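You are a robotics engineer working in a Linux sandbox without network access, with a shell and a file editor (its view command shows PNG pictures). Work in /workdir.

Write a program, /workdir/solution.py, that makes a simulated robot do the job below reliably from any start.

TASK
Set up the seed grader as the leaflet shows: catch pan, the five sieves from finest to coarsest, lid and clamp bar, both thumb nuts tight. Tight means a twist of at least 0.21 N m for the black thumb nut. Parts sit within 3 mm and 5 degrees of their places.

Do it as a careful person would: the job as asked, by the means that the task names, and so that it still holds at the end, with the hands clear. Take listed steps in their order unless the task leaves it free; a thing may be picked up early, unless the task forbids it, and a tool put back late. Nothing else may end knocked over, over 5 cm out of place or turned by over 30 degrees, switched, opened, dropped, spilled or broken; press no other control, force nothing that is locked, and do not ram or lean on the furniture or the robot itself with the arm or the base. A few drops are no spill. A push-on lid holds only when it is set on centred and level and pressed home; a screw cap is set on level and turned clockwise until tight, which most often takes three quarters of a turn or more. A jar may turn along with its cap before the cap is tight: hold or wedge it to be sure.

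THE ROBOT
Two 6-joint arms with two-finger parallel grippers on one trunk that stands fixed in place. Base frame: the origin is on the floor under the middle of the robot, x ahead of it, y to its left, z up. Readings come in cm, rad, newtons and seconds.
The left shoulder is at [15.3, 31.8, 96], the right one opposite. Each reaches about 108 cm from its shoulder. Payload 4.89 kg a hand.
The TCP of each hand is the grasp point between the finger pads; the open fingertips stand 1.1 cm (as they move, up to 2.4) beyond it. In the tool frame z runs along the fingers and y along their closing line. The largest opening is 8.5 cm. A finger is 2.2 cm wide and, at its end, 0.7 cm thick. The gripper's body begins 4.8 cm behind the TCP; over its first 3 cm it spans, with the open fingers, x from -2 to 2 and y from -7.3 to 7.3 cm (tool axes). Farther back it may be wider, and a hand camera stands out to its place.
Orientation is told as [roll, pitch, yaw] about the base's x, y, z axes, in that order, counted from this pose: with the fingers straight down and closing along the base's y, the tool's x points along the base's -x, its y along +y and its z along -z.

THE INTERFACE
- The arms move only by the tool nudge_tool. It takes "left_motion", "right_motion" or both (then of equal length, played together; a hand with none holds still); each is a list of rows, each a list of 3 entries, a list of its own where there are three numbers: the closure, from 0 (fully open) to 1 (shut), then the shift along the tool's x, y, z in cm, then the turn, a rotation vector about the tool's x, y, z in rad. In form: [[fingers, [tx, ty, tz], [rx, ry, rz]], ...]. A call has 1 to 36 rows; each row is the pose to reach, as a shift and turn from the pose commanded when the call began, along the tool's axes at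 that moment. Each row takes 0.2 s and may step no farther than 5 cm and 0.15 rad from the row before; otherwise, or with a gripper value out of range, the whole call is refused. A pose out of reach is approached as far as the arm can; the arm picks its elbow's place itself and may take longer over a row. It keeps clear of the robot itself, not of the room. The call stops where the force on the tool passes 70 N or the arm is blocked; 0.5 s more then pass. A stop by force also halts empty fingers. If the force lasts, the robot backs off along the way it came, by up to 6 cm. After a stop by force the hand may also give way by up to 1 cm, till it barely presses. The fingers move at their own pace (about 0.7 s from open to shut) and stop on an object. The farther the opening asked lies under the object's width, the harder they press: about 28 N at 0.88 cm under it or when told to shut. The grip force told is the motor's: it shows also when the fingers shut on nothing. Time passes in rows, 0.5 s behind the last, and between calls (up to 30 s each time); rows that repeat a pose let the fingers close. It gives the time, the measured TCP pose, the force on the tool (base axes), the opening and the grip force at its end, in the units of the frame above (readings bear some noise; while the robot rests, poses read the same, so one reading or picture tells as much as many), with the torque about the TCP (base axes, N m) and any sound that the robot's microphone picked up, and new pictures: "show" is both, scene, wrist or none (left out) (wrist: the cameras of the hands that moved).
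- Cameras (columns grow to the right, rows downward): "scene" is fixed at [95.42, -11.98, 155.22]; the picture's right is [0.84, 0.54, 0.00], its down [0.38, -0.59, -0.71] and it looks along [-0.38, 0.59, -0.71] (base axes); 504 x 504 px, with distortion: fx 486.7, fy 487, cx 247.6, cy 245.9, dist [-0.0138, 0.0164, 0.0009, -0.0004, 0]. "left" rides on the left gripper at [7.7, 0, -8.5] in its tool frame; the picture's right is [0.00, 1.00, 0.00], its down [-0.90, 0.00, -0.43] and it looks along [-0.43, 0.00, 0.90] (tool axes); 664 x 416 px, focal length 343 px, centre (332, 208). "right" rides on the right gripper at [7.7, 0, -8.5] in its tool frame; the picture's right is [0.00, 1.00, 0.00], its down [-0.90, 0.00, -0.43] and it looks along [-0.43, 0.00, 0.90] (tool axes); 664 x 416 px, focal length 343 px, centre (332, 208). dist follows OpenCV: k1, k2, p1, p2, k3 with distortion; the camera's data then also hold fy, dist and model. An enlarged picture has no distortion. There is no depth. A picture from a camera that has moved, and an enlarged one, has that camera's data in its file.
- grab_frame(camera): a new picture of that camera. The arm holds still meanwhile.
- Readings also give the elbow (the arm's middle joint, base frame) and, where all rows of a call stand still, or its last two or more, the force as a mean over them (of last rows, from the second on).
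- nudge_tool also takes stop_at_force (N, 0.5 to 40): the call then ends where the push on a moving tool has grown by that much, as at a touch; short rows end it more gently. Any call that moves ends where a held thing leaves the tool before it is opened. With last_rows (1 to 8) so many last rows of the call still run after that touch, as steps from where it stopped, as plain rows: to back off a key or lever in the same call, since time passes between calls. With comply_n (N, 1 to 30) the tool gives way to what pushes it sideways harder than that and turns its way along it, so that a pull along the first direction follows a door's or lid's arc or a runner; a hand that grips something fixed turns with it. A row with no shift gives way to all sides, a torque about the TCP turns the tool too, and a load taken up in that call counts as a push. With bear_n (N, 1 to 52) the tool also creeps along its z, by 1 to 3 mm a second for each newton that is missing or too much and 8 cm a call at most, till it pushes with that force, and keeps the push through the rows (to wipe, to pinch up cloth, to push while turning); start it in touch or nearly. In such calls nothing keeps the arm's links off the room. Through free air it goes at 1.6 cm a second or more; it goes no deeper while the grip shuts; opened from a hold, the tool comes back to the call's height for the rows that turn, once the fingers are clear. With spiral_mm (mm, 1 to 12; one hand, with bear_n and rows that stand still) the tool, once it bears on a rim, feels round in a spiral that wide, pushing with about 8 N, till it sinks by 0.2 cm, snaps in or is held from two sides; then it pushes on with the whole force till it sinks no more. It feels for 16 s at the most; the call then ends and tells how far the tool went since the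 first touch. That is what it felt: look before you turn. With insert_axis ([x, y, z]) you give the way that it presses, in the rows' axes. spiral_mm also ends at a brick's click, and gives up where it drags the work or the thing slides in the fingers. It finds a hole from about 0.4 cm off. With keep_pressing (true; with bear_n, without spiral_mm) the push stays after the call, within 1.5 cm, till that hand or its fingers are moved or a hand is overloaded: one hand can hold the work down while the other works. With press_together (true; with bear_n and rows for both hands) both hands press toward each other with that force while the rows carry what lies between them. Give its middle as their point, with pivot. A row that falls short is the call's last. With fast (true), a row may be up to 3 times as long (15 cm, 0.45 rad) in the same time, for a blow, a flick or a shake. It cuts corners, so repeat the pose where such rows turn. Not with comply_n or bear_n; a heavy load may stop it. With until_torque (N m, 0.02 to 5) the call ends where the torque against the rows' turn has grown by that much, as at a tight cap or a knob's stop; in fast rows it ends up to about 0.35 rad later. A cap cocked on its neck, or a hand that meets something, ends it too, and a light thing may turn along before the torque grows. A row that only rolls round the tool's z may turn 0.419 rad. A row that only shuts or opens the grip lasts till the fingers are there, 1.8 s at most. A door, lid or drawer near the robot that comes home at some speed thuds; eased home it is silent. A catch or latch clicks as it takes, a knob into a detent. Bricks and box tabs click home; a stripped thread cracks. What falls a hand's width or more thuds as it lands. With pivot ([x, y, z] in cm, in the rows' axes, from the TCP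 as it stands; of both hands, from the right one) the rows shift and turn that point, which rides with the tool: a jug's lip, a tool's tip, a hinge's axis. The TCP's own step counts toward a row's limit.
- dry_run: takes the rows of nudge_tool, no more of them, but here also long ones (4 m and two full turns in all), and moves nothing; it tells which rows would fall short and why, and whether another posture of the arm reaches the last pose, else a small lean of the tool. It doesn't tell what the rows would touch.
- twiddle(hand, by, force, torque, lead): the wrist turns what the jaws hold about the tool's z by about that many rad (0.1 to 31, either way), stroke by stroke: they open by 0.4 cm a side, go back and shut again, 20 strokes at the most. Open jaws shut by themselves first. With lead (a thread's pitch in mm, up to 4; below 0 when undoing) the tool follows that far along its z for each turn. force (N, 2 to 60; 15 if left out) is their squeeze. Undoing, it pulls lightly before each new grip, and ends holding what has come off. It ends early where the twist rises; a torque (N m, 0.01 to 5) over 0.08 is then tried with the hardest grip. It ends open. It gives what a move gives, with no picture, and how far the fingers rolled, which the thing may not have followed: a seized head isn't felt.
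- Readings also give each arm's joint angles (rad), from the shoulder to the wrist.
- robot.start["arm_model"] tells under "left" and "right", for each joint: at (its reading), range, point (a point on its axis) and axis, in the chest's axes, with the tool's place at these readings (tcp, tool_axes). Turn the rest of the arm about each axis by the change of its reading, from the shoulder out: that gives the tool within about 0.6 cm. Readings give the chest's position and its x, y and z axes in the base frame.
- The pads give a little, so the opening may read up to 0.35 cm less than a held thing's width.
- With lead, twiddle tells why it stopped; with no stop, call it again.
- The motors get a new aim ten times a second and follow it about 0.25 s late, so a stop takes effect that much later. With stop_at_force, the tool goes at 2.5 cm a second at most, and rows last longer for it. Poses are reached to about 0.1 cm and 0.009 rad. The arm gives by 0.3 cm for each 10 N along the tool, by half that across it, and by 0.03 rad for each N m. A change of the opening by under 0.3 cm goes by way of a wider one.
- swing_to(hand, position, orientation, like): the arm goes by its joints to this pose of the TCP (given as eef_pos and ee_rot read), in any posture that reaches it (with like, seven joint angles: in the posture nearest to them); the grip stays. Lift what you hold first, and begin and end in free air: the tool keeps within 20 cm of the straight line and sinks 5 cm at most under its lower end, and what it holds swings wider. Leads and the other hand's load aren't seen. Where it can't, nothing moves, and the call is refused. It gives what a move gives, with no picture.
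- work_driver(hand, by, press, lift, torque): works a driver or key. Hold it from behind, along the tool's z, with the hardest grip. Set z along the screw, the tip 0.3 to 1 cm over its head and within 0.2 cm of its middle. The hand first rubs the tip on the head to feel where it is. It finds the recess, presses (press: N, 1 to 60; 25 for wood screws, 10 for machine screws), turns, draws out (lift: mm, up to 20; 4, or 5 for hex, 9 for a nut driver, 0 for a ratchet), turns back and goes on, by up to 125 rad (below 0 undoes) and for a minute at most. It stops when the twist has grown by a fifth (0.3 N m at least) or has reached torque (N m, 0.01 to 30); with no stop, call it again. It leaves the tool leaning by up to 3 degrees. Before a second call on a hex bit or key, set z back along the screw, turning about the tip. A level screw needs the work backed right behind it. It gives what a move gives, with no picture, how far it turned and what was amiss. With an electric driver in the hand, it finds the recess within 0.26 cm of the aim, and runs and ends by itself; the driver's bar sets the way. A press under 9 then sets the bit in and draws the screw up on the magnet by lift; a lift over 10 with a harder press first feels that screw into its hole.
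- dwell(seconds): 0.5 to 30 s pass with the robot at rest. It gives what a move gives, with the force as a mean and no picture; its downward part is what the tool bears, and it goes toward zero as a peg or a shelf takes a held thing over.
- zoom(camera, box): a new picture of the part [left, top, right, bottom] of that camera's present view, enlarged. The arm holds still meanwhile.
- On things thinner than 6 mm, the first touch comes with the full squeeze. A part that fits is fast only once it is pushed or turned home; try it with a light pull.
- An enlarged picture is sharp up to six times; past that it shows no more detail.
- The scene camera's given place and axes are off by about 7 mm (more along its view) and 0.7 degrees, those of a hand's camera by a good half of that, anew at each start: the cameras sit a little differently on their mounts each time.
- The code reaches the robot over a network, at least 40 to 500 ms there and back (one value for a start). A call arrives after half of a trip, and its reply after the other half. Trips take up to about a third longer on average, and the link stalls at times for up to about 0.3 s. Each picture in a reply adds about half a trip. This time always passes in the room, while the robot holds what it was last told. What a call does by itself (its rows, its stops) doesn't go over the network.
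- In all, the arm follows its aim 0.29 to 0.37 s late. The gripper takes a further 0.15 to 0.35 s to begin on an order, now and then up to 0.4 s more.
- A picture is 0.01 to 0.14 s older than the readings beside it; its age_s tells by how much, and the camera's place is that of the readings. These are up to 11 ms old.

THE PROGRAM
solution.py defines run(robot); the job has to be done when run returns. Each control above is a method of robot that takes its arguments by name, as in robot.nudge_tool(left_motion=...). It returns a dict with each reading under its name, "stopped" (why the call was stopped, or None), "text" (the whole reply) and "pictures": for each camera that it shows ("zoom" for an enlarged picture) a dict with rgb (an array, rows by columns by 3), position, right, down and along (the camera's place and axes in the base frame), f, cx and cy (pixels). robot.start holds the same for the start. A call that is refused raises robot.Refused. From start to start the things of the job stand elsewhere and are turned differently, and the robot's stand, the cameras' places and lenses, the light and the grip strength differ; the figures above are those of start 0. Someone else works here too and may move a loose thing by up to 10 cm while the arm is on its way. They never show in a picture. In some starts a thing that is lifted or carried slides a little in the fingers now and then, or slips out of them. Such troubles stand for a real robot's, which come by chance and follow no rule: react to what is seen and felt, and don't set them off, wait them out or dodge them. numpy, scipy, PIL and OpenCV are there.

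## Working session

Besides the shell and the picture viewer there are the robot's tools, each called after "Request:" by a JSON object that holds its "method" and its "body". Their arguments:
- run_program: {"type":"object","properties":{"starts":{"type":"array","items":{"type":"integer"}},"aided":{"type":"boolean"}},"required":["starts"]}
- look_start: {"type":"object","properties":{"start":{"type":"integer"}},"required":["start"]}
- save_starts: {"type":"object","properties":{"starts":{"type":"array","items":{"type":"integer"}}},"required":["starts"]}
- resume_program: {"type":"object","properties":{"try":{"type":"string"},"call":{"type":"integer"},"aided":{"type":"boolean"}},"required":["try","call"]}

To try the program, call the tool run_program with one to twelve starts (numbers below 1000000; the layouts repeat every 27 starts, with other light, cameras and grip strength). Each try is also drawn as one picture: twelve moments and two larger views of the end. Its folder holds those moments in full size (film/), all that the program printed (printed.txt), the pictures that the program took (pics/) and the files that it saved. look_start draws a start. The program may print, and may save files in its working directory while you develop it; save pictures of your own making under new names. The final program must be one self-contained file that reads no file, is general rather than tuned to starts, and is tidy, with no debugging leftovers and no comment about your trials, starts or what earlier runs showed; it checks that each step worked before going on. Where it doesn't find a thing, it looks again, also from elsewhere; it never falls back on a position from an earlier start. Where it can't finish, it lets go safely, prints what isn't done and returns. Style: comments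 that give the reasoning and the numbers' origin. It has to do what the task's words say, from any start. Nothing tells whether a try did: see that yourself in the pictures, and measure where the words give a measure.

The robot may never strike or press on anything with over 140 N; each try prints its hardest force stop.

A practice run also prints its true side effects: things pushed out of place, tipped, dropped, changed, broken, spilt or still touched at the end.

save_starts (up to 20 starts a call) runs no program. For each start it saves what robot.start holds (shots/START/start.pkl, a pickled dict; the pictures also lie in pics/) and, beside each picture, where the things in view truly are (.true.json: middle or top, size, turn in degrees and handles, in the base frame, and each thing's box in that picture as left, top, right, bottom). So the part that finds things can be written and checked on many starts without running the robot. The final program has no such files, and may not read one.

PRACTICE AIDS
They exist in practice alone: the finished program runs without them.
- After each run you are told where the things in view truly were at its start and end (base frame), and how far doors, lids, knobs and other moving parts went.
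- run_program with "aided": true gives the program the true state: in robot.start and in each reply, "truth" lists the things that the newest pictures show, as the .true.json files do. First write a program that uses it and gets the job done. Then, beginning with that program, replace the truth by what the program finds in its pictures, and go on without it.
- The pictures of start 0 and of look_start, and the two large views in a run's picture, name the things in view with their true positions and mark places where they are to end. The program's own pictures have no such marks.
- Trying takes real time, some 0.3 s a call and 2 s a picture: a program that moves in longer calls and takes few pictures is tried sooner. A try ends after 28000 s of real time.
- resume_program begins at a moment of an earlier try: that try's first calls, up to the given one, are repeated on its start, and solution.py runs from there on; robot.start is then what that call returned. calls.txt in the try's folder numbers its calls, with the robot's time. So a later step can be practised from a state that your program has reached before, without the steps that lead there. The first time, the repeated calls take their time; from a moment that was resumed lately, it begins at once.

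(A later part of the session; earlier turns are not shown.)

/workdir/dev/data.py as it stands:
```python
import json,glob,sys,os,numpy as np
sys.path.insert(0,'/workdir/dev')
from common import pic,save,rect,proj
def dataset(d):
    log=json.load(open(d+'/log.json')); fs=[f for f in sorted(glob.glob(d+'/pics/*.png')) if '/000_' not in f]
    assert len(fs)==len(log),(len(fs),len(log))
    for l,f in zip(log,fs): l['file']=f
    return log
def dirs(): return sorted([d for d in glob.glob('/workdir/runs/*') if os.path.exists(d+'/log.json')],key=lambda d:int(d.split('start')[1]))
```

```bash
cd /workdir && cat src/50_see.py src/60_find.py
```

```text
# ------------------------------------------------------------------------------------------
# Measuring in pictures: the known edges of a part are laid onto the edges that a picture shows
# ------------------------------------------------------------------------------------------
class View:
    """A picture without distortion, its camera, and what the robot hides of it."""

    def __init__(self, camera, picture, body, mount):
        self.camera, self.rgb = camera, np.asarray(picture['rgb'], np.float32)
        # cx and cy count from the picture's corner, OpenCV from the first pixel's middle.
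        self.f, self.centre = picture['f'], np.array([picture['cx'], picture['cy']]) - 0.5
        self.given = np.array([picture[key] for key in ('position', 'right', 'down', 'along')])
        self.body, self.blurs = body, {}
        self.remount(mount)

    def remount(self, mount):
        """Corrects the camera's given place by a shift and a turn in its own axes."""
        self.eye = self.given[0] + mount[:3] @ self.given[1:]
        self.axes = turned(mount[3:]).T @ self.given[1:]
        self.cover = None

    def hide(self, more):
        """Counts more balls among what blocks the view."""
        self.body, self.cover = np.vstack([self.body, *more]), None

    def depth(self, points):
        return np.maximum((points - self.eye) @ self.axes[2], 0.1)

    def project(self, points):
        across = (points - self.eye) @ self.axes[:2].T
        return self.centre + self.f * across / self.depth(points)[..., None]

    def rays(self, pixels):
        return unit((pixels - self.centre) / self.f @ self.axes[:2] + self.axes[2])

    def shows(self, points):
        """Which of the points lie in the picture and not behind the robot."""
        if self.cover is None:
            self.cover = np.full(self.rgb.shape[:2], 1e3, np.float32)
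            depth = self.depth(self.body[:, :3])
            rim = heading(np.arange(12) * np.pi / 6) @ self.axes
            for ball, far in sorted(zip(self.body, depth), key=lambda pair: -pair[1]):
                if far > ball[3] + 1:
                    outline = self.project(ball[:3] + (ball[3] + 0.15) * rim)
                    cv2.fillConvexPoly(self.cover, outline.astype(np.int32), far - ball[3])
        pixels = np.array(self.project(points), np.float32, ndmin=3)
        cover = cv2.remap(self.cover, pixels, None, cv2.INTER_NEAREST)
        return cover.reshape(points.shape[:-1]) > self.depth(points)

    def sample(self, pixels, blur=0.0):
        """The colours at a table of pixels, from the picture blurred by about that many."""
        level = max(round(2 * np.log2(max(blur, 0.1))), -2)
        if level not in self.blurs:
            self.blurs[level] = cv2.GaussianBlur((self.rgb / 255) ** 2.2, None, 2 ** (level / 2))
        return cv2.remap(self.blurs[level], np.float32(pixels), None, cv2.INTER_LINEAR,
                         borderMode=cv2.BORDER_REPLICATE)


def circle(radius, height, count, x=0.0):
    """An edge, as rows of a point and the way it runs there: anticlockwise seen from above."""
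    angles = (np.arange(count) + 0.5) * 2 * np.pi / count
    return np.stack([radius * heading(angles) + (x, 0, height), heading(angles + np.pi / 2)], 1)


def line(start, end, count):
    points = np.linspace(start, end, 2 * count + 1)[1::2]
    return np.stack([points, np.tile(unit(points[1] - points[0]), (count, 1))], 1)


def oblong(half, height, counts):
    corners = [(sx * half[0], sy * half[1], height)
               for sx, sy in ((-1, -1), (1, -1), (1, 1), (-1, 1), (-1, -1))]
    return np.vstack([line(corners[i], corners[i + 1], counts[i % 2]) for i in range(4)])


def facing(edge, eye, sign=1):
    """That part of an edge whose wall faces the eye, or with sign -1 faces away."""
    return edge[sign * dot(np.cross(edge[:, 1], UP), eye - edge[:, 0]) > 0]


def rounded(core, radius, eye):
    """The outline of a rod or a rounded edge, given its core."""
    aside = unit(np.cross(core[:, 1], eye - core[:, 0]))
    return np.stack([core[:, 0] + radius * aside, core[:, 1]], 1)


def edges_of(shape, eye):
    """The edges of a part that show from `eye`, both in the part's own frame."""
    if shape is DISH:
        edges = [circle(3.9, 3.2, 60), circle(3.7, 3.2, 48), facing(circle(3.9, 0.6, 36), eye)]
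    elif shape is LID:
        edges = [circle(3.9, 0.8, 60), facing(circle(1.38, 2.3, 36), eye, -1),
                 facing(circle(1.4, 0.9, 36), eye)]
    elif shape is NUT:
        edges = [circle(1.42, 1.9, 36), circle(0.43, 1.9, 20), facing(circle(1.5, 0.6, 20), eye)]
    elif shape is BAR:
        edges = [oblong(BAR_HALF, 1.2, (24, 8))]
        edges += [circle(0.5, 1.2, 16, x) for x in (-ROD_OFFSET, ROD_OFFSET)]
    else:
        edges = [circle(radius, 5.0, 48) for radius in (3.63, 4.3)]
        core = np.subtract(BASE_HALF, 0.45)
        edges += [rounded(facing(oblong(core, 3.95, (16, 10)), eye, -1), 0.45, eye),
                  rounded(facing(oblong(core, 0.45, (16, 10)), eye), 0.45, eye)]
        for x in (-ROD_OFFSET, ROD_OFFSET):
            foot, neck = (x, 0, 12.0), (x, 0, 22.0)
            edges += [rounded(line(*ends, 8), ROD_RADIUS, eye) for ends in ((foot, neck), (neck, foot))]
            edges += [circle(0.33, ROD_TOP - TABLE, 12, x)]
    return edges


# A part's place and axes as one picture has them.  support: how well the picture bears the
# edges out, 0 for clutter and near 1 at best; points, normals, pixels: the edges as found.
Sighting = namedtuple('Sighting', 'at axes support view points normals pixels')

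# Steps in hue count double: shadows, wood grain and wire mesh change only the brightness.
COLOUR_AXES = np.float32([[1, 1, 1], [2.4, -2.4, 0], [1.4, 1.4, -2.8]]).T / 3
FAINT = 0.06                    # a slope, as a share of the brightness, that counts as half an edge


def trace(view, shape, at, axes):
    """The edge points in view: in the part's frame, as pixels, and their normals there."""
    edges = np.vstack(edges_of(shape, (view.eye - at) @ axes))
    seen = view.shows(at + edges[:, 0] @ axes.T)
    local, ways = edges[seen, 0], edges[seen, 1]
    pixels = view.project(at + local @ axes.T)
    along = unit(view.project(at + (local + 0.01 * ways) @ axes.T) - pixels)
    return local, pixels, along[:, ::-1] * (1, -1), seen.mean()


def slopes(view, pixels, normals, offsets, blur):
    """How steeply the colour changes across and along the edges, at offsets across them."""
    centres = pixels[:, None] + offsets[:, None] * normals[:, None]
    across = max(blur, 0.6) * normals[:, None]
    along = 1.5 * across[..., ::-1] * (1, -1)
    a, b, c, d = (view.sample(centres + i * across + j * along, blur) @ COLOUR_AXES
                  for i in (-1, 1) for j in (-1, 1))
    brightness = (a + b + c + d)[..., 0].mean(1, keepdims=True) + 0.1
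    return norm(a + b - c - d) / brightness, norm(a - b + c - d) / brightness / 1.5


def agreement(across, along):
    """1 on a clear edge that runs as it should, -1 on one that crosses it, 0 on none."""
    return (across ** 2 - along ** 2) / (across ** 2 + along ** 2 + FAINT ** 2)


def fit(view, shape, at, axes, freedoms):
    """Lays a part's edges onto the picture; None if too little of it is in view.

    Each of `freedoms` is a shift and a turn by which the part may lie off `at` and `axes`, either
    way.  All their combinations are tried on ever finer grids, since the nearest edge is often
    the wrong one; least squares then give the last fraction of a pixel.
    """
    freedoms = np.array(freedoms, float)
    trials = grid(*[np.linspace(-1, 1, 13)] * len(freedoms))
    gone, span = np.zeros(len(freedoms)), np.inf        # span: pixels searched either way
    while True:
        local, pixels, normals, share = trace(view, shape, at, axes)
        if share < 0.45:
            return None
        arms = local @ axes.T
        rates = np.stack([dot(view.project(at + arms + 0.01 * (way[:3] + np.cross(way[3:], arms)))
                              - pixels, normals) for way in freedoms], 1) / 0.01
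        _, gains, mixes = np.linalg.svd(rates / np.sqrt(len(rates)), full_matrices=False)
        span = min(span / 3, gains[0])
        if span > 1.8:
            # What hardly shows, as a move along the line of sight, stays open till it does.
            moves = trials * (span / np.maximum(gains, span)) @ mixes
            moves = moves[abs(gone + moves).max(1) < 1.2]
            step = max(span / 12, 0.3)
            index = np.rint(moves @ rates.T / step).astype(int)
            most = abs(index).max()
            merit = agreement(*slopes(view, pixels, normals, step * np.arange(-most, most + 1),
                                      span / 9))
            move = moves[merit[np.arange(len(pixels)), index + most].sum(1).argmax()]
        else:
            offsets = np.linspace(-1.6, 1.6, 33)
            across, along = slopes(view, pixels, normals, offsets, 0.7)
            peaks = np.arange(len(pixels)), across.argmax(1)
            found, merit = offsets[peaks[1]], agreement(across[peaks], along[peaks])
            good = (abs(found) < 1.55) & (merit > 0.3)
            move = np.zeros(len(freedoms))
            for _ in range(4):
                weighted = rates.T * good * merit / (1 + ((rates @ move - found) / 0.6) ** 2)
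                move = np.linalg.solve(weighted @ rates + np.eye(len(move)), weighted @ found)
        gone = gone + move
        at, axes = at + move @ freedoms[:, :3], turned(move @ freedoms[:, 3:]) @ axes
        if span <= 1.8:
            support = (merit / (1 + (rates @ move - found) ** 4)).mean()
            return Sighting(at, axes, support, view, local[good], normals[good],
                            (pixels + found[:, None] * normals)[good])


def on_bench(shape, reach):
    """The freedoms of a part that lies flat, somewhere within `reach`."""
    ways = np.diag([reach, reach, 0, 0, 0, reach / 8])
    return ways[[0, 1, 5] if shape in (BAR, STAND) else [0, 1]]


def place_of(sighting):
    return Place(sighting.at, np.arctan2(sighting.axes[1, 0], sighting.axes[0, 0]))


def reconcile(sightings):
    """The cameras' mounts that make their pictures agree, and the places that follow.

    `sightings` lists, for each name, that thing as seen from different places.
    """
    views = {seen.view for row in sightings.values() for seen in row}
    cameras = sorted({view.camera for view in views})
    # The stated errors of the mounts: 0.7 cm and 0.7 degrees, a good half of that on a hand.
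    errors = np.outer([1 if camera == 'scene' else 0.55 for camera in cameras],
                      np.repeat([0.7, 0.012], 3)).ravel()

    def unpack(values):
        places = [Place(np.array([x, y, TABLE]), yaw)
                  for x, y, yaw in values[len(errors):].reshape(-1, 3)]
        return dict(zip(cameras, values[:len(errors)].reshape(-1, 6))), dict(zip(sightings, places))

    def misfits(values):
        mounts, places = unpack(values)
        result = [values[:len(errors)] / errors]
        for view in views:
            view.remount(mounts[view.camera])
        for name, row in sightings.items():
            at, yaw = places[name]
            result.append([(yaw - place_of(row[0]).yaw) / 0.02])    # round parts show no yaw
            axes = turned(yaw * UP)
            for seen in row:
                way = np.sign(seen.axes[:, 0] @ axes[:, 0])         # both ends look alike
                pixels = seen.view.project(at + seen.points * (way, way, 1) @ axes.T)
                result.append(dot(pixels - seen.pixels, seen.normals))
        return np.concatenate(result)

    values = np.concatenate([0 * errors] + [(*row[0].at[:2], place_of(row[0]).yaw)
                                            for row in sightings.values()])
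    for pixels in (3.0, 0.4):           # misfits beyond these count for less
        values = least_squares(misfits, values, x_scale='jac', loss='soft_l1', f_scale=pixels,
                               max_nfev=10).x
    misfits(values)
    return unpack(values)


# ------------------------------------------------------------------------------------------
# Finding things in pictures
# ------------------------------------------------------------------------------------------
MAP_STEP = 0.25                 # cm to a pixel of the maps that are searched

# The support below which a sighting is clutter.  Shapes are sought in this order, as the
# stand's ring and the lid could pass for a dish, and the lid's knob for a nut.
LEAST_SUPPORT = {STAND: 0.42, LID: 0.66, BAR: 0.57, DISH: 0.42, NUT: 0.58}
HUES = {'red sieve': 6, 'orange sieve': 25, 'yellow sieve': 45, 'green sieve': 117,
        'blue sieve': 217}
GREY = 0.27                     # steel that mirrors the bench stays below this saturation


def likely_places(view, shape, middle, reach):
    """Places within `reach` of `middle` where the picture has edges like the part's top face.

    The picture is redrawn as a map at the height of that face, where its outline has the same
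    size all over.  Edge directions are doubled, so it's all one which side is the brighter.
    """
    height = 0.8 if shape is LID else shape.height
    steps = np.arange(-reach - shape.radius, reach + shape.radius, MAP_STEP)
    points = grid(middle[0] + steps, middle[1] + steps, [TABLE + height])
    points = points.reshape(len(steps), len(steps), 3)
    blur = 0.4 * MAP_STEP * view.f / norm(view.eye - middle)
    colours = np.sqrt(view.sample(view.project(points), blur)) @ COLOUR_AXES
    dx, dy = (cv2.Sobel(colours, -1, *order) for order in ((0, 1), (1, 0)))
    weight = view.shows(points) / (dot(dx, dx) + dot(dy, dy) + 0.02)
    field = [(dot(dx, dx) - dot(dy, dy)) * weight, 2 * dot(dx, dy) * weight]

    edges = np.vstack(edges_of(shape, 100 * UP))
    edges = edges[abs(edges[:, 0, 2] - height) < 0.1]
    size = int(shape.radius / MAP_STEP) + 2
    yaws = np.radians(np.arange(0, 180, 4 if shape is BAR else 180))
    matches = []
    for yaw in yaws:
        at, way = (edges @ turned(yaw * UP).T).transpose(1, 2, 0)
        cells = tuple(np.rint(at[:2] / MAP_STEP).astype(int) + size)
        matches.append(0)
        for part, values in zip(field, (way[1] ** 2 - way[0] ** 2, -2 * way[0] * way[1])):
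            kernel = np.zeros((2 * size + 1,) * 2, np.float32)
            np.add.at(kernel, cells, values / len(edges))
            matches[-1] += cv2.filter2D(part, -1, kernel)
    match, which = np.max(matches, 0), np.argmax(matches, 0)
    peaks = np.argwhere((match == cv2.dilate(match, np.ones((9, 9)))) & (match > 0.45))
    peaks = sorted(map(tuple, peaks), key=lambda cell: -match[cell])[:5 if shape is STAND else 14]
    turns = np.radians(np.arange(0, 180, 10 if shape is STAND else 180))
    return [Place(points[cell] - height * UP, yaws[which[cell]] + turn)
            for cell in peaks for turn in turns]


def colour_of(seen, radius, height):
    """Median hue (degrees), saturation and brightness on a circle about a part's axis."""
    points = seen.at + circle(radius, height, 36)[:, 0] @ seen.axes.T
    points = points[seen.view.shows(points) | ~seen.view.shows(points).any()]
    colours = seen.view.sample(seen.view.project(points)[None])[0] ** (1 / 2.2) + 1e-3
    brightness = colours.max(1, keepdims=True)
    middle = np.median(colours / brightness, 0) * np.median(brightness)
    return cv2.cvtColor(np.float32([[middle]]), cv2.COLOR_RGB2HSV)[0, 0]


def kind_of(shape, seen, rigour=1.0):
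    """What a sighting shows, if its edges and colours are right for that shape; else None."""
    if seen is None or seen.support < rigour * LEAST_SUPPORT[shape]:
        return None
    if shape is DISH:
        hue, saturation, _ = colour_of(seen, 3.7, 2.2)
        if saturation < GREY:
            return 'catch pan'
        return min(HUES, key=lambda name: abs(wrap(hue - HUES[name], 360)))
    if shape is LID:                    # a dark knob on a white plate
        plate, knob = colour_of(seen, 3.2, 0.8), colour_of(seen, 0.9, 2.4)
        return 'lid' if plate[1] < GREY and knob[2] < 0.88 * plate[2] else None
    if shape is NUT:                    # black, with a still darker hole
        hole, top = colour_of(seen, 0.15, 1.9), colour_of(seen, 1.0, 1.9)
        return 'nut' if top[1] < GREY and hole[2] < 0.7 * top[2] else None
    return 'clamp bar' if shape is BAR else 'stand'


def kind(name):
    """The two nuts look alike."""
    return 'nut' if name.endswith('nut') else name


def spot_in_view(view):
    """The middle of the part of the bench that a view takes in, and that part's radius."""
    ray = view.rays(np.array(view.rgb.shape[1::-1]) / 2)
    distance = (view.eye[2] - TABLE) / max(-ray[2], 0.3)
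    return view.eye + distance * ray, min(0.65 * distance * view.rgb.shape[1] / view.f, 45.0)


def confirm(view, name, place, reach):
    """The sighting of a thing near where it is known to lie, or None."""
    shape = shape_of(name)
    seen = fit(view, shape, place.at, turned(place.yaw * UP), on_bench(shape, reach))
    return seen if kind_of(shape, seen, 0.75) == kind(name) else None


def identify(view):
    """Kind and sighting of each thing that the view shows on the bench."""
    found = []
    for shape in LEAST_SUPPORT:
        fits = [fit(view, shape, at, turned(yaw * UP), on_bench(shape, 0.7))
                for at, yaw in likely_places(view, shape, *spot_in_view(view))]
        for seen in sorted(filter(None, fits), key=lambda seen: -seen.support):
            what = kind_of(shape, seen)
            if what and not any(overlap(what, seen.at, other, place_of(sighting))
                                for other, sighting in found):
                found.append((what, seen))
    return found


def overlap(name, at, other, place):
    """Whether a thing at `at` would have its middle within another, or the other way round."""
    away = abs((at - place.at) @ turned(place.yaw * UP))[:2]
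    if shape_of(other) in (BAR, STAND):
        return (away < (BAR_HALF if shape_of(other) is BAR else BASE_HALF)).all()
    return norm(away) < min(max(shape_of(name).radius, shape_of(other).radius), DISH.radius)


def shape_of(name):
    return {'stand': STAND, 'nut': NUT}.get(name) or PARTS[name].shape


def printed_points(views):
    """Points well above the bench that two of the views share, triangulated from features."""
    sift, features = cv2.SIFT_create(contrastThreshold=0.02), []
    for view in views:
        keys, codes = sift.detectAndCompute(np.uint8(view.rgb.mean(2)), None)
        if len(keys) > 1:
            features.append((view.eye, view.rays(cv2.KeyPoint_convert(keys)), codes))
    points = []
    for (a, a_rays, a_codes), (b, b_rays, b_codes) in combinations(features, 2):
        for best, second in cv2.BFMatcher().knnMatch(a_codes, b_codes, k=2):
            u, v = a_rays[best.queryIdx], b_rays[best.trainIdx]
            if best.distance < 0.85 * second.distance and u @ v < 0.99 and norm(a - b) > 5:
                s, t = np.linalg.lstsq(np.column_stack([u, -v]), b - a, rcond=None)[0]
                # The cameras' directions are good to about a degree.
                if min(s, t) > 14 and norm(a + s * u - b - t * v) < 0.015 * max(s, t):
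                    points.append((t * (a + s * u) + s * (b + t * v)) / (s + t))
    points = np.reshape(points, (-1, 3))
    return points[(points[:, 2] > TABLE + 1) & (points[:, 2] < TABLE + LEAFLET_HEIGHT)]


def find_leaflet(views):
    """A box round the leaflet: the leaning sheet on which most of the points lie, or None."""
    points = printed_points(views) - TABLE * UP
    if len(points) < 25:
        return None
    best = (0,)
    for back in heading(np.radians(np.arange(360))):
        feet = points @ back - points[:, 2] * np.tan(LEAFLET_LEAN)
        votes = np.exp(-(feet - feet[:, None]) ** 2).sum(1)
        if votes.max() > best[0]:
            best = (votes.max(), back, feet, feet[votes.argmax()])
    votes, back, feet, foot = best
    if votes < 20:
        return None
    along = np.cross(back, UP)
    spread = points[abs(feet - foot) < 1.2] @ along
    middles = np.median(spread) + np.arange(-20, 20.5, 0.5)
    counts = (abs(spread - middles[:, None]) < LEAFLET_WIDTH / 2).sum(1)
    middles = middles[counts >= counts.max() - 1]       # all that the points leave open
    slope = np.cos(LEAFLET_LEAN) * UP + np.sin(LEAFLET_LEAN) * back
    axes = np.column_stack([along, np.cross(slope, along), slope])
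    length = LEAFLET_HEIGHT / np.cos(LEAFLET_LEAN)
    # The box reaches from 0.5 cm before the sheet to 14 cm behind it, where its prop stands.
    centre = TABLE * UP + foot * back + axes @ (middles.mean(), 6.75, length / 2)
    return centre, axes, ((LEAFLET_WIDTH + np.ptp(middles)) / 2, 7.25, length / 2 + 0.5)
```

```bash
cd /workdir && cat src/70_eyes.py src/80_job.py; cat dev/debug.py
```

```text
# ------------------------------------------------------------------------------------------
# Keeping track of the bench
# ------------------------------------------------------------------------------------------
SPREAD = 60.0                   # parts are sought this far from the stand; no arm gets farther
CAMERA = np.array([7.7, 0.0, -8.5])                     # in the tool frame
GAZE = np.array([-np.sin(0.3), 0.0, np.cos(0.3)])       # the middle of what the fingers leave free


def viewpoints(room, side, target, distance, lowest, count):
    """Free poses with the TCP above `lowest` that look at `target`, from sides well apart."""
    poses = grid([0], [0], [0], [0], np.radians(np.arange(-30, 51, 5)),
                 np.radians(np.arange(0, 360, 10)))
    poses[:, :3] = target - tool_axes(poses) @ (CAMERA + distance * GAZE)
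    poses[:, 2] = np.maximum(poses[:, 2], lowest)
    poses = poses[room.clearance(side, poses, gripper_balls(FULL_GAP)) > OPEN_AIR]
    if not len(poses):
        return []
    poses[:, 5] = posture(side, poses).yaw
    spread = min(np.ptp(poses[:, 5]), 3.6) / max(count - 1, 1)
    wanted = np.mean([poses[:, 5].min(), poses[:, 5].max()])
    wanted = wanted + spread * (np.arange(count) - (count - 1) / 2)
    return [poses[(abs(poses[:, 5] - yaw) + abs(poses[:, 4])).argmin()] for yaw in wanted]


def best_agreed(sightings):
    """The sightings round the place that has most support, the nearest camera's first.

    Before its mount is measured, the scene camera may put a thing 4 cm off.
    """
    groups = [[other for other in sightings if norm(other.at - seen.at) < 4.5]
              for seen in sightings]
    group = max(groups, key=lambda group: sum(seen.support ** 2 for seen in group), default=[])
    return sorted(group, key=lambda seen: norm(seen.view.eye - seen.at))


class Eyes:
    """Takes pictures and enters what they show in the bench's record."""

    def __init__(self, robot, hands, bench):
        self.robot, self.hands, self.bench = robot, hands, bench
        self.mounts = {}            # camera: its shift and turn from the given place

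    def view(self, camera, box=None):
        if box is None:
            picture = self.robot.grab_frame(camera=camera)['pictures'][camera]
        else:
            picture = self.robot.zoom(camera=camera, box=box)['pictures']['zoom']
        arms = [robot_balls(side, hand.aim, gripper_balls(min(round(hand.gap, 1), FULL_GAP)))
                for side, hand in self.hands.items()]
        body = np.vstack([np.column_stack([centres[0], radii]) for centres, radii in arms])
        return View(camera, picture, body, self.mounts.get(camera, np.zeros(6)))

    def bench_view(self, camera, box=None):
        """A view in which the parts on the stand count as being in the way."""
        view = self.view(camera, box)
        seats = {name: self.bench.seat(name) for name in self.bench.fitted}
        view.hide([part_balls(shape_of(name), at, turned(yaw * UP))
                   for name, (at, yaw) in seats.items()])
        return view

    def scene_views(self):
        """The scene in four overlapping enlargements, which are sharper and undistorted."""
        height, width = self.robot.start['pictures']['scene']['rgb'].shape[:2]
        return [self.bench_view('scene', [x * width // 9, y * height // 9,
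                                          (x + 5) * width // 9, (y + 5) * height // 9])
                for x in (0, 4) for y in (0, 4)]

    def on_the_bench(self):
        """The names of the parts that ought to lie on the bench."""
        held = [hand.load.name for hand in self.hands.values() if hand.load]
        return [name for name in PARTS if name not in self.bench.fitted + held]

    def believable(self, name, seen):
        """False for a part that would be in the stand, far off, or drawn on the leaflet."""
        stand = self.bench.stand
        for centre, axes, half in self.bench.tall:
            sight = (np.linspace(seen.view.eye, seen.at, 60) - centre) @ axes
            if (abs(sight) < half).all(1).any():
                return False
        return norm(seen.at - stand.at) < SPREAD and not overlap(name, seen.at, 'stand', stand)

    def take_stock(self, views, found):
        """Works out the cameras' mounts and all places from the things found in the views."""
        sightings = {'stand': best_agreed([seen for what, seen in found if what == 'stand'])}
        self.bench.stand = place_of(sightings['stand'][0])
        for name in self.on_the_bench():
            taken = {other: place_of(row[0]) for other, row in sightings.items() if row}
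            sightings[name] = best_agreed([
                seen for what, seen in found if what == kind(name) and self.believable(name, seen)
                and all(norm(seen.at - place.at) > 4.5 for other, place in taken.items()
                        if kind(other) == what)])
        for reach in (1.0, 0.4, None):
            mounts, places = reconcile({name: row for name, row in sightings.items() if row})
            if reach:
                sightings = {name: list(filter(None, (confirm(view, name, place, reach)
                                                      for view in views)))
                             for name, place in places.items()}
                if len(sightings['stand']) < 2:
                    raise Trouble('the pictures disagree on where the stand is')
        self.mounts.update(mounts)
        self.bench.stand, self.bench.loose = places.pop('stand'), places
        if not self.bench.tall:
            self.bench.tall = list(filter(None, [find_leaflet(views)]))
        for name in list(places):
            if not any(self.believable(name, seen) for seen in sightings[name]):
                del places[name]
        self.bench.widen_area()

    def notice(self, view):
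        """Enters the parts that a view shows, moved or not, and gives their names."""
        loose, shown = self.bench.loose, []
        for name, place in loose.items():
            seen = confirm(view, name, place, 0.7)
            if seen:
                loose[name] = place_of(seen)
                shown.append(name)
        for what, seen in identify(view):
            names = [name for name in self.on_the_bench()
                     if kind(name) == what and name not in shown]
            if names and self.believable(what, seen) and not any(
                    overlap(what, seen.at, other, loose[other]) for other in shown):
                # Of two nuts it is the one that lay near, or else the one that is missing.
                name = min(names, key=lambda n: norm(loose[n].at - seen.at) if n in loose else 12)
                loose[name] = place_of(seen)
                shown.append(name)
        return shown

    def measure_load(self, hand):
        """Sees how the part sits in the fingers: the pads let it slide and tip in their plane."""
        name, shape = hand.load.name, PARTS[hand.load.name].shape
        ahead, aside = heading(hand.aim[5] + np.array([0, np.pi / 2]))
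        view = self.view(hand.side)
        for reach in (0.3, 1.0):
            freedoms = reach * np.array([(*ahead, 0, 0, 0), (*UP, 0, 0, 0), (0, 0, 0, *aside / 4)])
            seen = fit(view, shape, *hand.load_at(hand.pose), freedoms)
            if kind_of(shape, seen, 0.75) == kind(name):
                hand.note_load(name, seen.at, seen.axes)
                return seen
        raise Trouble(f'the {name} does not show in the fingers as it should')


# ------------------------------------------------------------------------------------------
# The job
# ------------------------------------------------------------------------------------------
BUMP = 7.0                      # a push that ends a careful move; the readings' noise is under 1 N
TOUCH, PRESS = 4.0, 9.0
TRIAL_OFFSETS = [np.zeros(3), *0.12 * heading(np.arange(6) * np.pi / 3),
                 *0.24 * heading((np.arange(10) + 0.5) * np.pi / 5)]
SEATED = 0.3                    # of the 0.3 cm allowed; a part that isn't home is 0.6 cm too high
LEAD = 0.125 / (2 * np.pi)      # cm to the rad, of the rods' M8 thread
TIGHT = 0.33                    # N m: well over the 0.21 asked, and under the 0.45 the pads can give


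class Job:
    def __init__(self, robot):
        self.hands = {side: Hand(robot, side) for side in SIDES}
        self.bench = Bench()
        self.eyes = Eyes(robot, self.hands, self.bench)

    def travel(self, hand, goal):
        """Takes the hand and its load to a pose: quickly in the open, with care near things."""
        room, tool = self.bench.room(), hand.balls()

        def clearance(poses):
            return room.clearance(hand.side, poses, tool)

        def toll(points):
            return self.bench.carrying_toll(points) if hand.load else 1.0

        goal = np.append(goal[:5], posture(hand.side, goal).yaw)
        leaving, arriving = way_out(clearance, hand.aim), way_out(clearance, goal)
        way = leaving and arriving and find_way(hand.side, clearance, leaving[-1], arriving[-1], toll)
        if not way:
            raise Trouble(f'the {hand.side} hand finds no free way to {goal[:3].round(1)}')
        for corner in leaving[1:] + way + arriving[-2::-1]:
            leg = np.vstack([hand.aim, between(hand.aim, corner, 1.5, 0.08)])
            if clearance(leg).min() > FREE - 0.15:
                hand.glide(corner)
            elif hand.creep(corner, BUMP):
                hand.creep(leg[0], BUMP)
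                raise Trouble(f'the {hand.side} hand touched something on its way')

    def park(self, sides=SIDES):
        for side in sides:
            if norm(self.hands[side].aim - parking(side)) > 1:
                self.travel(self.hands[side], parking(side))

    def use(self, side):
        """Gives that hand, with the other one out of its way."""
        self.park([other for other in SIDES if other != side])
        return self.hands[side]

    def survey(self, side):
        """Looks the bench over with the scene camera and that hand's, and measures both mounts.

        Views from far and near and from all sides tell a shifted camera from a turned one.
        """
        self.park()
        hand, views, found = self.hands[side], [], []

        def look(more):
            views.extend(more)
            found.extend(each for view in more for each in identify(view))
            stands = best_agreed([seen for what, seen in found if what == 'stand'])
            if stands:
                self.bench.stand = place_of(stands[0])
            return bool(stands)

        def look_at(target, distance, lowest, count):
            for pose in viewpoints(self.bench.room(), side, target, distance, lowest, count):
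                self.travel(hand, pose)
                look([self.eyes.bench_view(side)])

        hand.fingers(FULL_GAP)
        middle = self.bench.stand.at if look(self.eyes.scene_views()) else self.middle
        ahead = unit(middle * (1, 1, 0))
        for way in (1, -1):
            target = middle - 8 * ahead + way * 18 * SIDES[side] * np.cross(UP, ahead)
            look_at(target, 48, ROD_TOP + 10, 1)
        if not look([]):
            raise Trouble('the stand is nowhere to be seen')
        look_at(self.bench.stand.at + 19 * UP, 21, ROD_TOP + 6, 3)
        self.eyes.take_stock(views, found)

    def search(self, name):
        """Looks for a part with the scene camera, the arms out of its way, then with each hand."""
        self.park()
        for view in self.eyes.scene_views():
            self.eyes.notice(view)
        for side in self.sides:
            if name not in self.bench.loose:
                self.survey(side)
        if name not in self.bench.loose:
            raise Trouble(f'the {name} is nowhere to be seen')

    def approach(self, name, relay_cost):
        """Brings a hand over the part, once more if it finds that the part has been moved."""
        bench = self.bench
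        for _ in range(6):
            if name not in bench.loose:
                self.search(name)
            grip, spot = bench.plan(name, relay_cost)
            if grip.side not in self.eyes.mounts:
                self.survey(grip.side)
                continue
            hand, place = self.use(grip.side), bench.loose[name]
            site = bench.site_on_bench(name, spot) if spot else bench.site_on_stand(name)
            yaw = site.pose(grip, hand.aim[5])[5]
            pose = bench.site_on_bench(name, place).pose(grip, yaw)
            self.travel(hand, shifted(pose, LOOK_LIFT * UP))
            hand.fingers(open_gap(site.shape))
            if name not in self.eyes.notice(self.eyes.bench_view(hand.side)):
                del bench.loose[name]
                continue
            better = bench.site_on_bench(name, bench.loose[name]).pose(grip, pose[5])
            if norm(better[:3] - pose[:3]) < 0.7:
                return hand, grip, spot, better
        raise Trouble(f'the {name} is never where it was last seen')

    def grasp(self, hand, name, pose):
        """Lowers the open fingers round the part, takes it and lifts it."""
        shape, above = PARTS[name].shape, shifted(pose, LOOK_LIFT * UP)
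        if norm((above - hand.aim) * POSE_WEIGHTS) > 1:
            self.travel(hand, above)
        touched = hand.creep(above, BUMP) or hand.creep(pose, TOUCH)
        if not touched:
            hand.fingers(shape.width - 1)
        if touched or abs(hand.gap - shape.width) > 0.35:
            hand.fingers(open_gap(shape))
            hand.creep(above, BUMP)
            raise Trouble(f'the fingers did not get round the {name}')
        at, yaw = self.bench.loose.pop(name)
        if shape is not BAR:
            yaw = pose[5]
        hand.note_load(name, at + hand.pose[:3] - pose[:3], turned(yaw * UP))
        if hand.creep(above, BUMP):
            raise Trouble(f'the {name} caught on something as it was lifted')
        self.eyes.measure_load(hand)

    def set_down(self, hand, site, grip):
        """Carries the load to its site, lowers it and checks that it has gone all the way."""
        name, at = hand.load.name, site.place.at
        yaw = (site.stroke(grip)[0] if site.screwed else site.pose(grip, hand.aim[5]))[5]
        over = at + site.lifts[1] * UP
        if site.screwed:
            at = np.append(at[:2], THREAD_START)
        self.travel(hand, hand.bringing(over, yaw))
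        self.eyes.measure_load(hand)
        for offset in TRIAL_OFFSETS:
            hand.creep(hand.bringing(over + offset, yaw), TOUCH, 0.1)
            if hand.creep(hand.bringing(at + offset - 0.4 * UP, yaw), TOUCH, 0.15):
                hand.creep(hand.bringing(at + offset - 0.6 * UP, yaw), PRESS, 0.1)
            height = hand.load_at(hand.pose)[0][2] - at[2]
            if abs(height) < SEATED:
                return
            hand.creep(hand.bringing(over + offset, yaw), 2 * PRESS)
        raise Trouble(f'the {name} stops {height:.2f} cm above its place')

    def let_go(self, hand):
        shape, hand.load = PARTS[hand.load.name].shape, None
        hand.ease()
        hand.fingers(open_gap(shape))

    def tighten(self, hand, angle):
        """Runs the held nut down its thread in strokes of `angle`, till it is tight."""
        name, hand.load = hand.load.name, None
        turned_by = 0.0
        while turned_by < 9 * 2 * np.pi:
            hand.ease()
            start = hand.aim
            end = start - (0, 0, LEAD * angle + 0.06, 0, 0, angle)
            stopped = hand.play(between(shifted(start, -0.06 * UP), end, 1, 0.08), until_torque=0.25)
            while stopped and hand.aim[5] > end[5] and hand.twist() < TIGHT:
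                hand.play([hand.aim - (0, 0, 0, 0, 0, 0.05)] * 3)
            turned_by += start[5] - hand.aim[5]
            if hand.twist() >= TIGHT:
                hand.fingers(open_gap(NUT))
                return
            hand.fingers(open_gap(NUT))
            if hand.creep(shifted(start, -LEAD * (start[5] - hand.aim[5]) * UP), BUMP):
                raise Trouble('the open fingers touched something at the nut')
            hand.fingers(NUT.width - 1)
        raise Trouble(f'the {name} does not get tight')

    def move(self, name, relay_cost):
        hand, grip, spot, pose = self.approach(name, relay_cost)
        site = self.bench.site_on_bench(name, spot) if spot else self.bench.site_on_stand(name)
        self.grasp(hand, name, pose)
        self.set_down(hand, site, grip)
        if site.screwed:
            self.tighten(hand, site.stroke(grip)[1])
        else:
            self.let_go(hand)
        if spot:
            self.bench.loose[name] = spot
        else:
            self.bench.fitted.append(name)

    def work(self):
        for side, hand in self.hands.items():
            hand.glide(parking(side))
        self.middle = spot_in_view(self.eyes.view('scene'))[0]
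        self.sides = sorted(SIDES, key=lambda side: norm(shoulder(side) - self.middle))
        self.survey(self.sides[0])
        for name in PARTS:
            for attempt in range(4):
                self.move(name, 0.25 if attempt == 0 else 1.0)
                if name in self.bench.fitted:
                    break
        self.park()


def run(robot):
    Job(robot).work()


# ---- development wrapper ----
import time, json, traceback, functools
np.set_printoptions(precision=2, suppress=True, linewidth=200)
_L = open('dbg.txt', 'w'); _T = {}; _J = [None]; _S = []
def _p(*a): print(_J[0].eyes.robot._n - 1, *a, file=_L, flush=True)
def _wrap(cls, name, after):
    f = getattr(cls, name)
    def g(self, *a, **k):
        r = f(self, *a, **k); after(self, r, *a, **k); return r
    setattr(cls, name, g)
def _play(h, r, poses, **o):
    l = h.reply
    extra = [x for x in l['text'].split('\n') if x and not x.startswith(('left_', 'right_', 'chest', 'time_s', 'left joints', 'right joints', 'stop', 'hardest'))]
    _p('   ', h.side[0], 't', l['time_s'], len(poses), h.pose, 'e', (h.pose - h.aim)[:3], 'F', h.read('force'), 'T', h.read('wrist_torque'), 'g', h.gap, o or '', (r or '')[:110], extra or '')
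_op = Hand.play
def _play2(h, poses, **o):
    try: return _op(h, poses, **o)
    finally: _play(h, h.reply['stopped'], poses, **o)
Hand.play = _play2
_V = []
def _view(e, v, camera, box=None):
    _V.append(dict(truth=_T.get('last'), n=e.robot._n - 1, cam=camera, zoom=bool(box), poses={k: h.pose.tolist() for k, h in e.hands.items()}, gaps={k: h.gap for k, h in e.hands.items()},
                   mount=e.mounts.get(camera, np.zeros(6)).tolist(), load={k: h.load and [h.load.name, h.load.at.tolist(), h.load.axes.tolist()] for k, h in e.hands.items()},
                   stand=e.bench.stand and [*e.bench.stand.at, e.bench.stand.yaw], fitted=list(e.bench.fitted), loose={n: [*p.at, p.yaw] for n, p in e.bench.loose.items()}))
    json.dump(_V, open('views.json', 'w'), default=float)
_wrap(Eyes, 'view', _view)
def _stock(e, r, views, found):
    b = e.bench
    _p('STOCK', len(views), 'stand', b.stand.at, np.degrees(b.stand.yaw).round(2), {k: np.append(m[:3], np.degrees(m[3:])) for k, m in e.mounts.items()})
    _p('   ', {n: p.at[:2] for n, p in b.loose.items()}); _p('    leaflet', [(c, a[:, 0], np.array(h)) for c, a, h in b.tall])
    _S.append('stock %d %s %.1f' % (len(b.loose), b.stand.at[:2], np.degrees(b.stand.yaw)))
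_wrap(Eyes, 'take_stock', _stock)
_wrap(Eyes, 'notice', lambda e, r, v: _p('notice', {n: e.bench.loose[n].at[:2] for n in r}))
_om = Eyes.measure_load
def _ml(e, h):
    a, A = h.load_at(h.pose); r = _om(e, h); b, B = h.load_at(h.pose); Y = turned(h.aim[5] * UP)
    _p('LOAD', h.load.name, (b - a) @ Y, np.degrees(Rotation.from_matrix(B @ A.T).as_rotvec() @ Y), 'sup', r and round(r.support, 2), 'TRUE-est', [((np.array(t['centre']) - b - B[:, 2] * shape_of(h.load.name).height / 2) @ Y, t['tilt']) for t in _T['last'] if kind(h.load.name) in t['name'] and norm(np.array(t['centre']) - b) < 4]); return r
Eyes.measure_load = _ml
def _plan(b, r, name, *a):
    _p('PLAN', name, r[0].side, round(np.degrees(r[0].pitch)), r[0].offset, r[1]); _S.append('%s:%s%d%s' % (name[:3], r[0].side[0], round(np.degrees(r[0].pitch)), '*' if r[1] else ''))
_wrap(Bench, 'plan', _plan)
_oi = Job.__init__
def _init(j, robot): _J[0] = j; _oi(j, robot)
Job.__init__ = _init
def _tr(t, *a): _p('TROUBLE', *a)
Trouble.__init__ = _tr
_run = run
def run(robot):
    for nm in ('grab_frame', 'zoom'):
        def g(f=getattr(robot, nm), **k):
            r = f(**k); _T['last'] = [{q: t.get(q) for q in ('name', 'centre', 'yaw', 'tilt', 'foot_top_z')} for t in r.get('truth', [])]; return r
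        setattr(robot, nm, g)
    try: _run(robot)
    except Exception: _p(traceback.format_exc()); print(traceback.format_exc()[-150:])
    print(*_S, '| fitted', len(_J[0].bench.fitted), 'cpu', round(time.process_time()))
```

```bash
cd /workdir && cat dev/lib.py dev/t_h2.py dev/extra.py dev/one.py; ls runs | tail -30; ls runs/021_start3; grep -n "PLAN\|LOAD\|TROUBLE\|STOCK" runs/021_start3/dbg.txt | cut -c1-220
```

```text
import os; os.environ['OMP_NUM_THREADS']=os.environ['OPENBLAS_NUM_THREADS']='1'
import sys; sys.path.insert(0,'/workdir/dev')
from data import *
import time,pickle
exec(''.join(open(f).read() for f in sorted(glob.glob('/workdir/src/*.py'))))
def body_of(poses,gaps):
    out=[]
    for k in SIDES:
        c,r=robot_balls(k,np.array(poses[k]),gripper_balls(round(min(gaps[k],8.5),1))); out.append(np.column_stack([c[0],r]))
    return np.vstack(out)
def view_of(l,mount=np.zeros(6)): return View(l['cam'],pic(l['file']),body_of(l['poses'],l['gaps']),mount)
def things(T):
    out={}
    for t in sorted(T,key=lambda t:t['centre'][1]):
        n=t['name']; p=Place(np.array([*t['centre'][:2],TABLE]),np.radians(t['yaw']))
        if 'lid' in n: n='lid'
        if 'nut' in n: n='second nut' if 'first nut' in out else 'first nut'
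        if 'stand' in n: n='stand'
        if n in PARTS or n=='stand': out[n]=p
    return out
def shp(n): return STAND if n=='stand' else PARTS[n].shape
def draw(view,sights,k=2):
    im=cv2.resize(view.rgb.astype(np.uint8),None,fx=k,fy=k,interpolation=cv2.INTER_CUBIC)
    for n,s in sights:
        for p in s.pixels: cv2.circle(im,tuple(int(round(x)) for x in (p+.5)*k-.5),1,(255,0,255),-1)
        cv2.putText(im,'%s %.2f'%(n[:6],s.support),tuple(int(x*k) for x in view.project(s.at)),0,0.5,(0,255,255),2)
    return im
def logged(d):
    L=json.load(open(d+'/views.json'))
    fs=sorted([f for f in glob.glob(d+'/pics/*.png') if '/000_' not in f],key=lambda f:int(os.path.basename(f).split('_')[0]))
    if len(fs)!=len(L): print('count',d,len(fs),len(L)); L=L[:len(fs)]
    for l,f in zip(L,fs):
        l['file']=f; l['d']=d
        ld=l['load'].get(l['cam']); l['held']=None
        if ld:
            p=np.array(l['poses'][l['cam']]); l['held']=(ld[0],p[:3]+tool_axes(p)@ld[1],tool_axes(p)@np.array(ld[2]),p)
    return L
def lview(l): return view_of(l,np.array(l['mount']))
def overlay(view,shape,at,axes,k=1,im=None,col=(255,0,255)):
    if im is None: im=cv2.resize(view.rgb.astype(np.uint8),None,fx=k,fy=k,interpolation=cv2.INTER_CUBIC)
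    for p in trace(view,shape,at,axes)[1]: cv2.circle(im,tuple(int(round(x)) for x in (p+.5)*k-.5),1,col,-1)
    return im
np.set_printoptions(precision=2,suppress=True,linewidth=200)
from lib import *
from collections import defaultdict
E=defaultdict(list)
for d in sorted(glob.glob('/workdir/runs/021_*')):
    L=logged(d); ref=None
    for i,l in enumerate(L):
        if l.get('tag')=='shut' and i+1<len(L) and L[i+1]['held']:
            n=L[i+1]['held'][0]; p=np.array(l['poses'][l['cam']]); q=l['loose'][n]; sh=shp(n)
            s=fit(lview(l),sh,np.array(q[:3]),turned(q[3]*UP),on_bench(sh,.4)); T=tool_axes(p); ref=((s.at-p[:3])@T,T.T@s.axes,s.support)
        elif l['held'] and l['cam']!='scene':
            p=l['held'][3]; T=tool_axes(p); a,A=p[:3]+T@ref[0],T@ref[1]; v=lview(l); Y=turned(p[5]*UP)
            W=np.array([(*Y[:,0],0,0,0),(*Y[:,1],0,0,0),(*UP,0,0,0),(0,0,0,*Y[:,1])])
            t=[np.array(t['centre']) for t in l['truth'] if kind(n) in t['name'] and norm(np.array(t['centre'])-a)<4][0]
            out=[((t-a-A[:,2]*sh.height/2)@Y)]; sup=[]
            for r in ((.12,.12,0,0),(0,.12,1.3,0),(.6,.12,1.3,.25)):
                r=np.array(r); s=fit(v,sh,a,A,(W*r[:,None])[r>0]); out.append((t-s.at-s.axes[:,2]*sh.height/2)@Y); sup.append(s.support)
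            E[n.split()[-1]].append(np.concatenate(out+[[ref[2]],sup]))
            if sh is not DISH or max(sup)>sup[0]+.1: print(d[-3:],l['n'],n[:6],round(np.degrees(p[4])),*out,np.array([ref[2],*sup]))
for k,e in E.items(): print(k,len(e),'\n',np.mean(e,0),'\n',np.std(e,0))
_of = Hand.fingers
def _fing(h, opening):
    pick = opening < h.opening - 1.5 and h.aim[2] < 80
    if pick: _J[0].eyes.view(h.side); _V[-1]['tag'] = 'open'
    _of(h, opening)
    if pick: _J[0].eyes.view(h.side); _V[-1]['tag'] = 'shut'
Hand.fingers = _fing
np.set_printoptions(precision=2,suppress=True,linewidth=200)
def run(robot):
    h=Hand(robot,'right'); h.opening=1.6; f=open('dbg.txt','w')
    c=np.array([84.87,-8.52,102.1,0,np.radians(-6),np.radians(80.1)]); Y=turned(c[5]*UP)
    def t(tag):
        T=h.reply['truth']
        print(tag,h.reply['time_s'],(h.pose-c)[:3]@Y,np.degrees(h.pose-c)[3:].round(1),'F',(h.read('force')@Y).round(1),'T',h.read('wrist_torque'),[(x['centre'],x['yaw']) for x in T if 'stand' in x['name']],(h.reply['stopped'] or '')[:18],[x for x in h.reply['text'].split('\n') if not x.startswith(('left','right','chest','time_s','hardest'))] if 'spiral' in str(tag) else '',file=f,flush=True)
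    robot.grab_frame(camera='right')
    for mode in (0,1):
      for a,b,y in [(-.07,0,0),(.1,0,0),(0,0,-1),(0,0,1),(-.22,0,0),(0,.25,0),(.15,-.15,.6)]:
        p=c+np.append(Y@(a,b,0),(0,0,np.radians(y)))
        h.creep(p,10,.1); h.creep(shifted(p,-3.5*UP),4,.15); t((a,b,y))
        for k in range(4):
            if h.pose[2]<c[2]-2.75: break
            if mode==1:
                h.play([h.aim]*3,bear_n=8,spiral_mm=3,insert_axis=(-UP@tool_axes(h.aim)).tolist()); h.aim=h.pose; t('   spiral')
            else:
                s=np.arange(1,37); R=.35 if h.pose[2]>c[2]-1 else .2
                P=shifted(h.aim,(R*s/36)[:,None]*heading(s*.6)-.12*UP); P[:,5]+=.02*s/36*np.sin(s*.97)
                h.play([P[0]]); h.play(P,stop_at_force=5); t('   wiggle')
                h.creep(np.r_[h.aim[:2],c[2]-3.5,h.aim[3:]],6,.15); t('   on')
        h.creep(np.r_[h.aim[:2],c[2],h.aim[3:]],15)
017_start1
017_start10
017_start11
017_start12
017_start2
017_start3
017_start4
017_start5
017_start6
017_start8
017_start9
018_start13
018_start15
018_start18
018_start20
018_start21
018_start25
019_start2
020_start0
020_start1
020_start16
021_start1
021_start12
021_start16
021_start2
021_start3
021_start5
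022_start1
023_start3
024_start3
calls.txt
dbg.txt
film
film.png
pics
printed.txt
solution.py
views.json
10:19 STOCK 9 stand [84.87 -8.56 74.  ] 79.81 {'right': array([-0.42,  0.11, -0.1 , -0.06,  0.06,  0.01]), 'scene': array([-0.12, -0.51, -1.08,  0.07,  0.58, -0.63])}
13:19 PLAN catch pan left 0 0.0 Place(at=array([75.4 , -2.53, 74.  ]), yaw=0.0)
27:41 STOCK 9 stand [84.86 -8.59 74.  ] 79.78 {'right': array([-0.42,  0.11, -0.1 , -0.06,  0.06,  0.01]), 'scene': array([-0.36, -0.5 , -1.07,  0.07,  0.71, -0.68]), 'left': array([-0.58,  0.39, -0.11,  0.08,  0.07,  0.
30:41 PLAN catch pan left 0 0.0 Place(at=array([75.4 , -2.56, 74.  ]), yaw=0.0)
38:51 LOAD catch pan [ 0.02  0.   -0.08] [-0.    0.04 -0.  ] sup 0.52 TRUE-est [(array([-0.05,  0.03,  0.03]), 0)]
41:54 LOAD catch pan [-0.05 -0.   -0.01] [-0.    0.24  0.  ] sup 0.64 TRUE-est [(array([0.01, 0.03, 0.02]), 0)]
48:61 PLAN catch pan right 0 0.0 None
58:73 LOAD catch pan [0.05 0.   0.08] [ 0.    0.53 -0.  ] sup 0.59 TRUE-est [(array([-0.04,  0.03,  0.01]), 0)]
63:79 LOAD catch pan [ 0.02 -0.    0.03] [-0.   -0.03  0.  ] sup 0.55 TRUE-est [(array([ 0.01, -0.02, -0.08]), 0)]
70:85 PLAN blue sieve right 0 0.0 None
80:98 LOAD blue sieve [-0.05  0.    0.08] [-0.    0.69  0.  ] sup 0.54 TRUE-est [(array([ 0.05,  0.03, -0.03]), 0)]
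84:102 LOAD blue sieve [ 0.1  -0.   -0.19] [-0.   -1.05  0.  ] sup 0.45 TRUE-est [(array([-0.12,  0.04,  0.07]), 1)]
91:108 PLAN green sieve left 0 0.0 Place(at=array([75.4 , 13.44, 74.  ]), yaw=0.0)
102:122 LOAD green sieve [ 0.07  0.   -0.  ] [ 0.    0.42 -0.  ] sup 0.67 TRUE-est [(array([-0.01, -0.03,  0.02]), 0)]
104:124 LOAD green sieve [-0.02 -0.    0.04] [ 0.   -0.08  0.  ] sup 0.61 TRUE-est [(array([-0.03,  0.04, -0.03]), 1)]
111:131 PLAN green sieve right 0 0.0 None
121:144 LOAD green sieve [-0.04  0.    0.09] [-0.   1.4 -0. ] sup 0.48 TRUE-est [(array([ 0.08, -0.01, -0.17]), 0)]
124:147 LOAD green sieve [ 0.29  0.   -0.25] [-0.   -2.15  0.  ] sup 0.43 TRUE-est [(array([-0.13, -0.  ,  0.1 ]), 1)]
131:153 PLAN yellow sieve right -2 0.0 None
141:165 LOAD yellow sieve [-0.    0.   -0.03] [ 0.    0.47 -0.  ] sup 0.66 TRUE-est [(array([-0.03, -0.02, -0.03]), 0)]
145:169 LOAD yellow sieve [-0.05  0.    0.05] [-0.    0.49  0.  ] sup 0.52 TRUE-est [(array([ 0.02, -0.03, -0.04]), 0)]
152:175 PLAN orange sieve left -8 0.0 Place(at=array([76.4 , 13.44, 74.  ]), yaw=0.0)
163:188 LOAD orange sieve [ 0.06  0.   -0.01] [-0.    0.07 -0.  ] sup 0.61 TRUE-est [(array([-0.01, -0.02,  0.03]), 0)]
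165:190 LOAD orange sieve [ 0.02 -0.    0.04] [-0.    0.15 -0.  ] sup 0.68 TRUE-est [(array([ 0.02,  0.04, -0.04]), 1)]
172:197 PLAN orange sieve right -2 0.0 None
182:210 LOAD orange sieve [-0.01  0.   -0.05] [-0.    0.73  0.  ] sup 0.52 TRUE-est [(array([ 0.1 ,  0.05, -0.1 ]), 0)]
185:213 LOAD orange sieve [ 0.31  0.   -0.23] [-0.   -1.76 -0.  ] sup 0.45 TRUE-est [(array([-0.14,  0.04,  0.12]), 1)]
192:219 PLAN red sieve right 0 0.0 None
202:231 LOAD red sieve [-0.03  0.    0.17] [ 0.    0.62 -0.  ] sup 0.61 TRUE-est [(array([-0.01, -0.06, -0.09]), 0)]
207:236 LOAD red sieve [ 0.2  -0.   -0.23] [-0.   -1.55  0.  ] sup 0.39 TRUE-est [(array([-0.15, -0.  ,  0.13]), 0)]
214:242 PLAN lid right -2 0.0 None
224:254 LOAD lid [-0.06  0.    0.07] [-0.    0.06 -0.  ] sup 0.59 TRUE-est [(array([ 0.02,  0.01, -0.16]), 0)]
228:258 LOAD lid [ 0.03  0.   -0.05] [-0.   -0.14 -0.  ] sup 0.54 TRUE-est [(array([ 0.01, -0.04, -0.09]), 0)]
235:264 PLAN clamp bar right -6 0.0 None
245:276 LOAD clamp bar [-0.11  0.    0.11] [0.   0.56 0.  ] sup 0.43 TRUE-est [(array([ 0.02, -0.01, -0.08]), 0)]
249:280 LOAD clamp bar [-0.16  0.    0.23] [0.   1.27 0.  ] sup 0.46 TRUE-est [(array([ 0.16,  0.05, -0.29]), 1)]
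280:310 PLAN first nut right -16 0.0 None
291:323 LOAD first nut [-0.27  0.    0.21] [-0.    1.55  0.  ] sup 0.5 TRUE-est [(array([ 0.21,  0.04, -0.17]), 1)]
295:327 LOAD first nut [ 0.45  0.   -0.25] [ 0.   -1.48 -0.  ] sup 0.5 TRUE-est [(array([-0.13,  0.04,  0.04]), 2)]
412:459 PLAN second nut right 0 0.0 None
422:471 TROUBLE the second nut does not show in the fingers as it should
```

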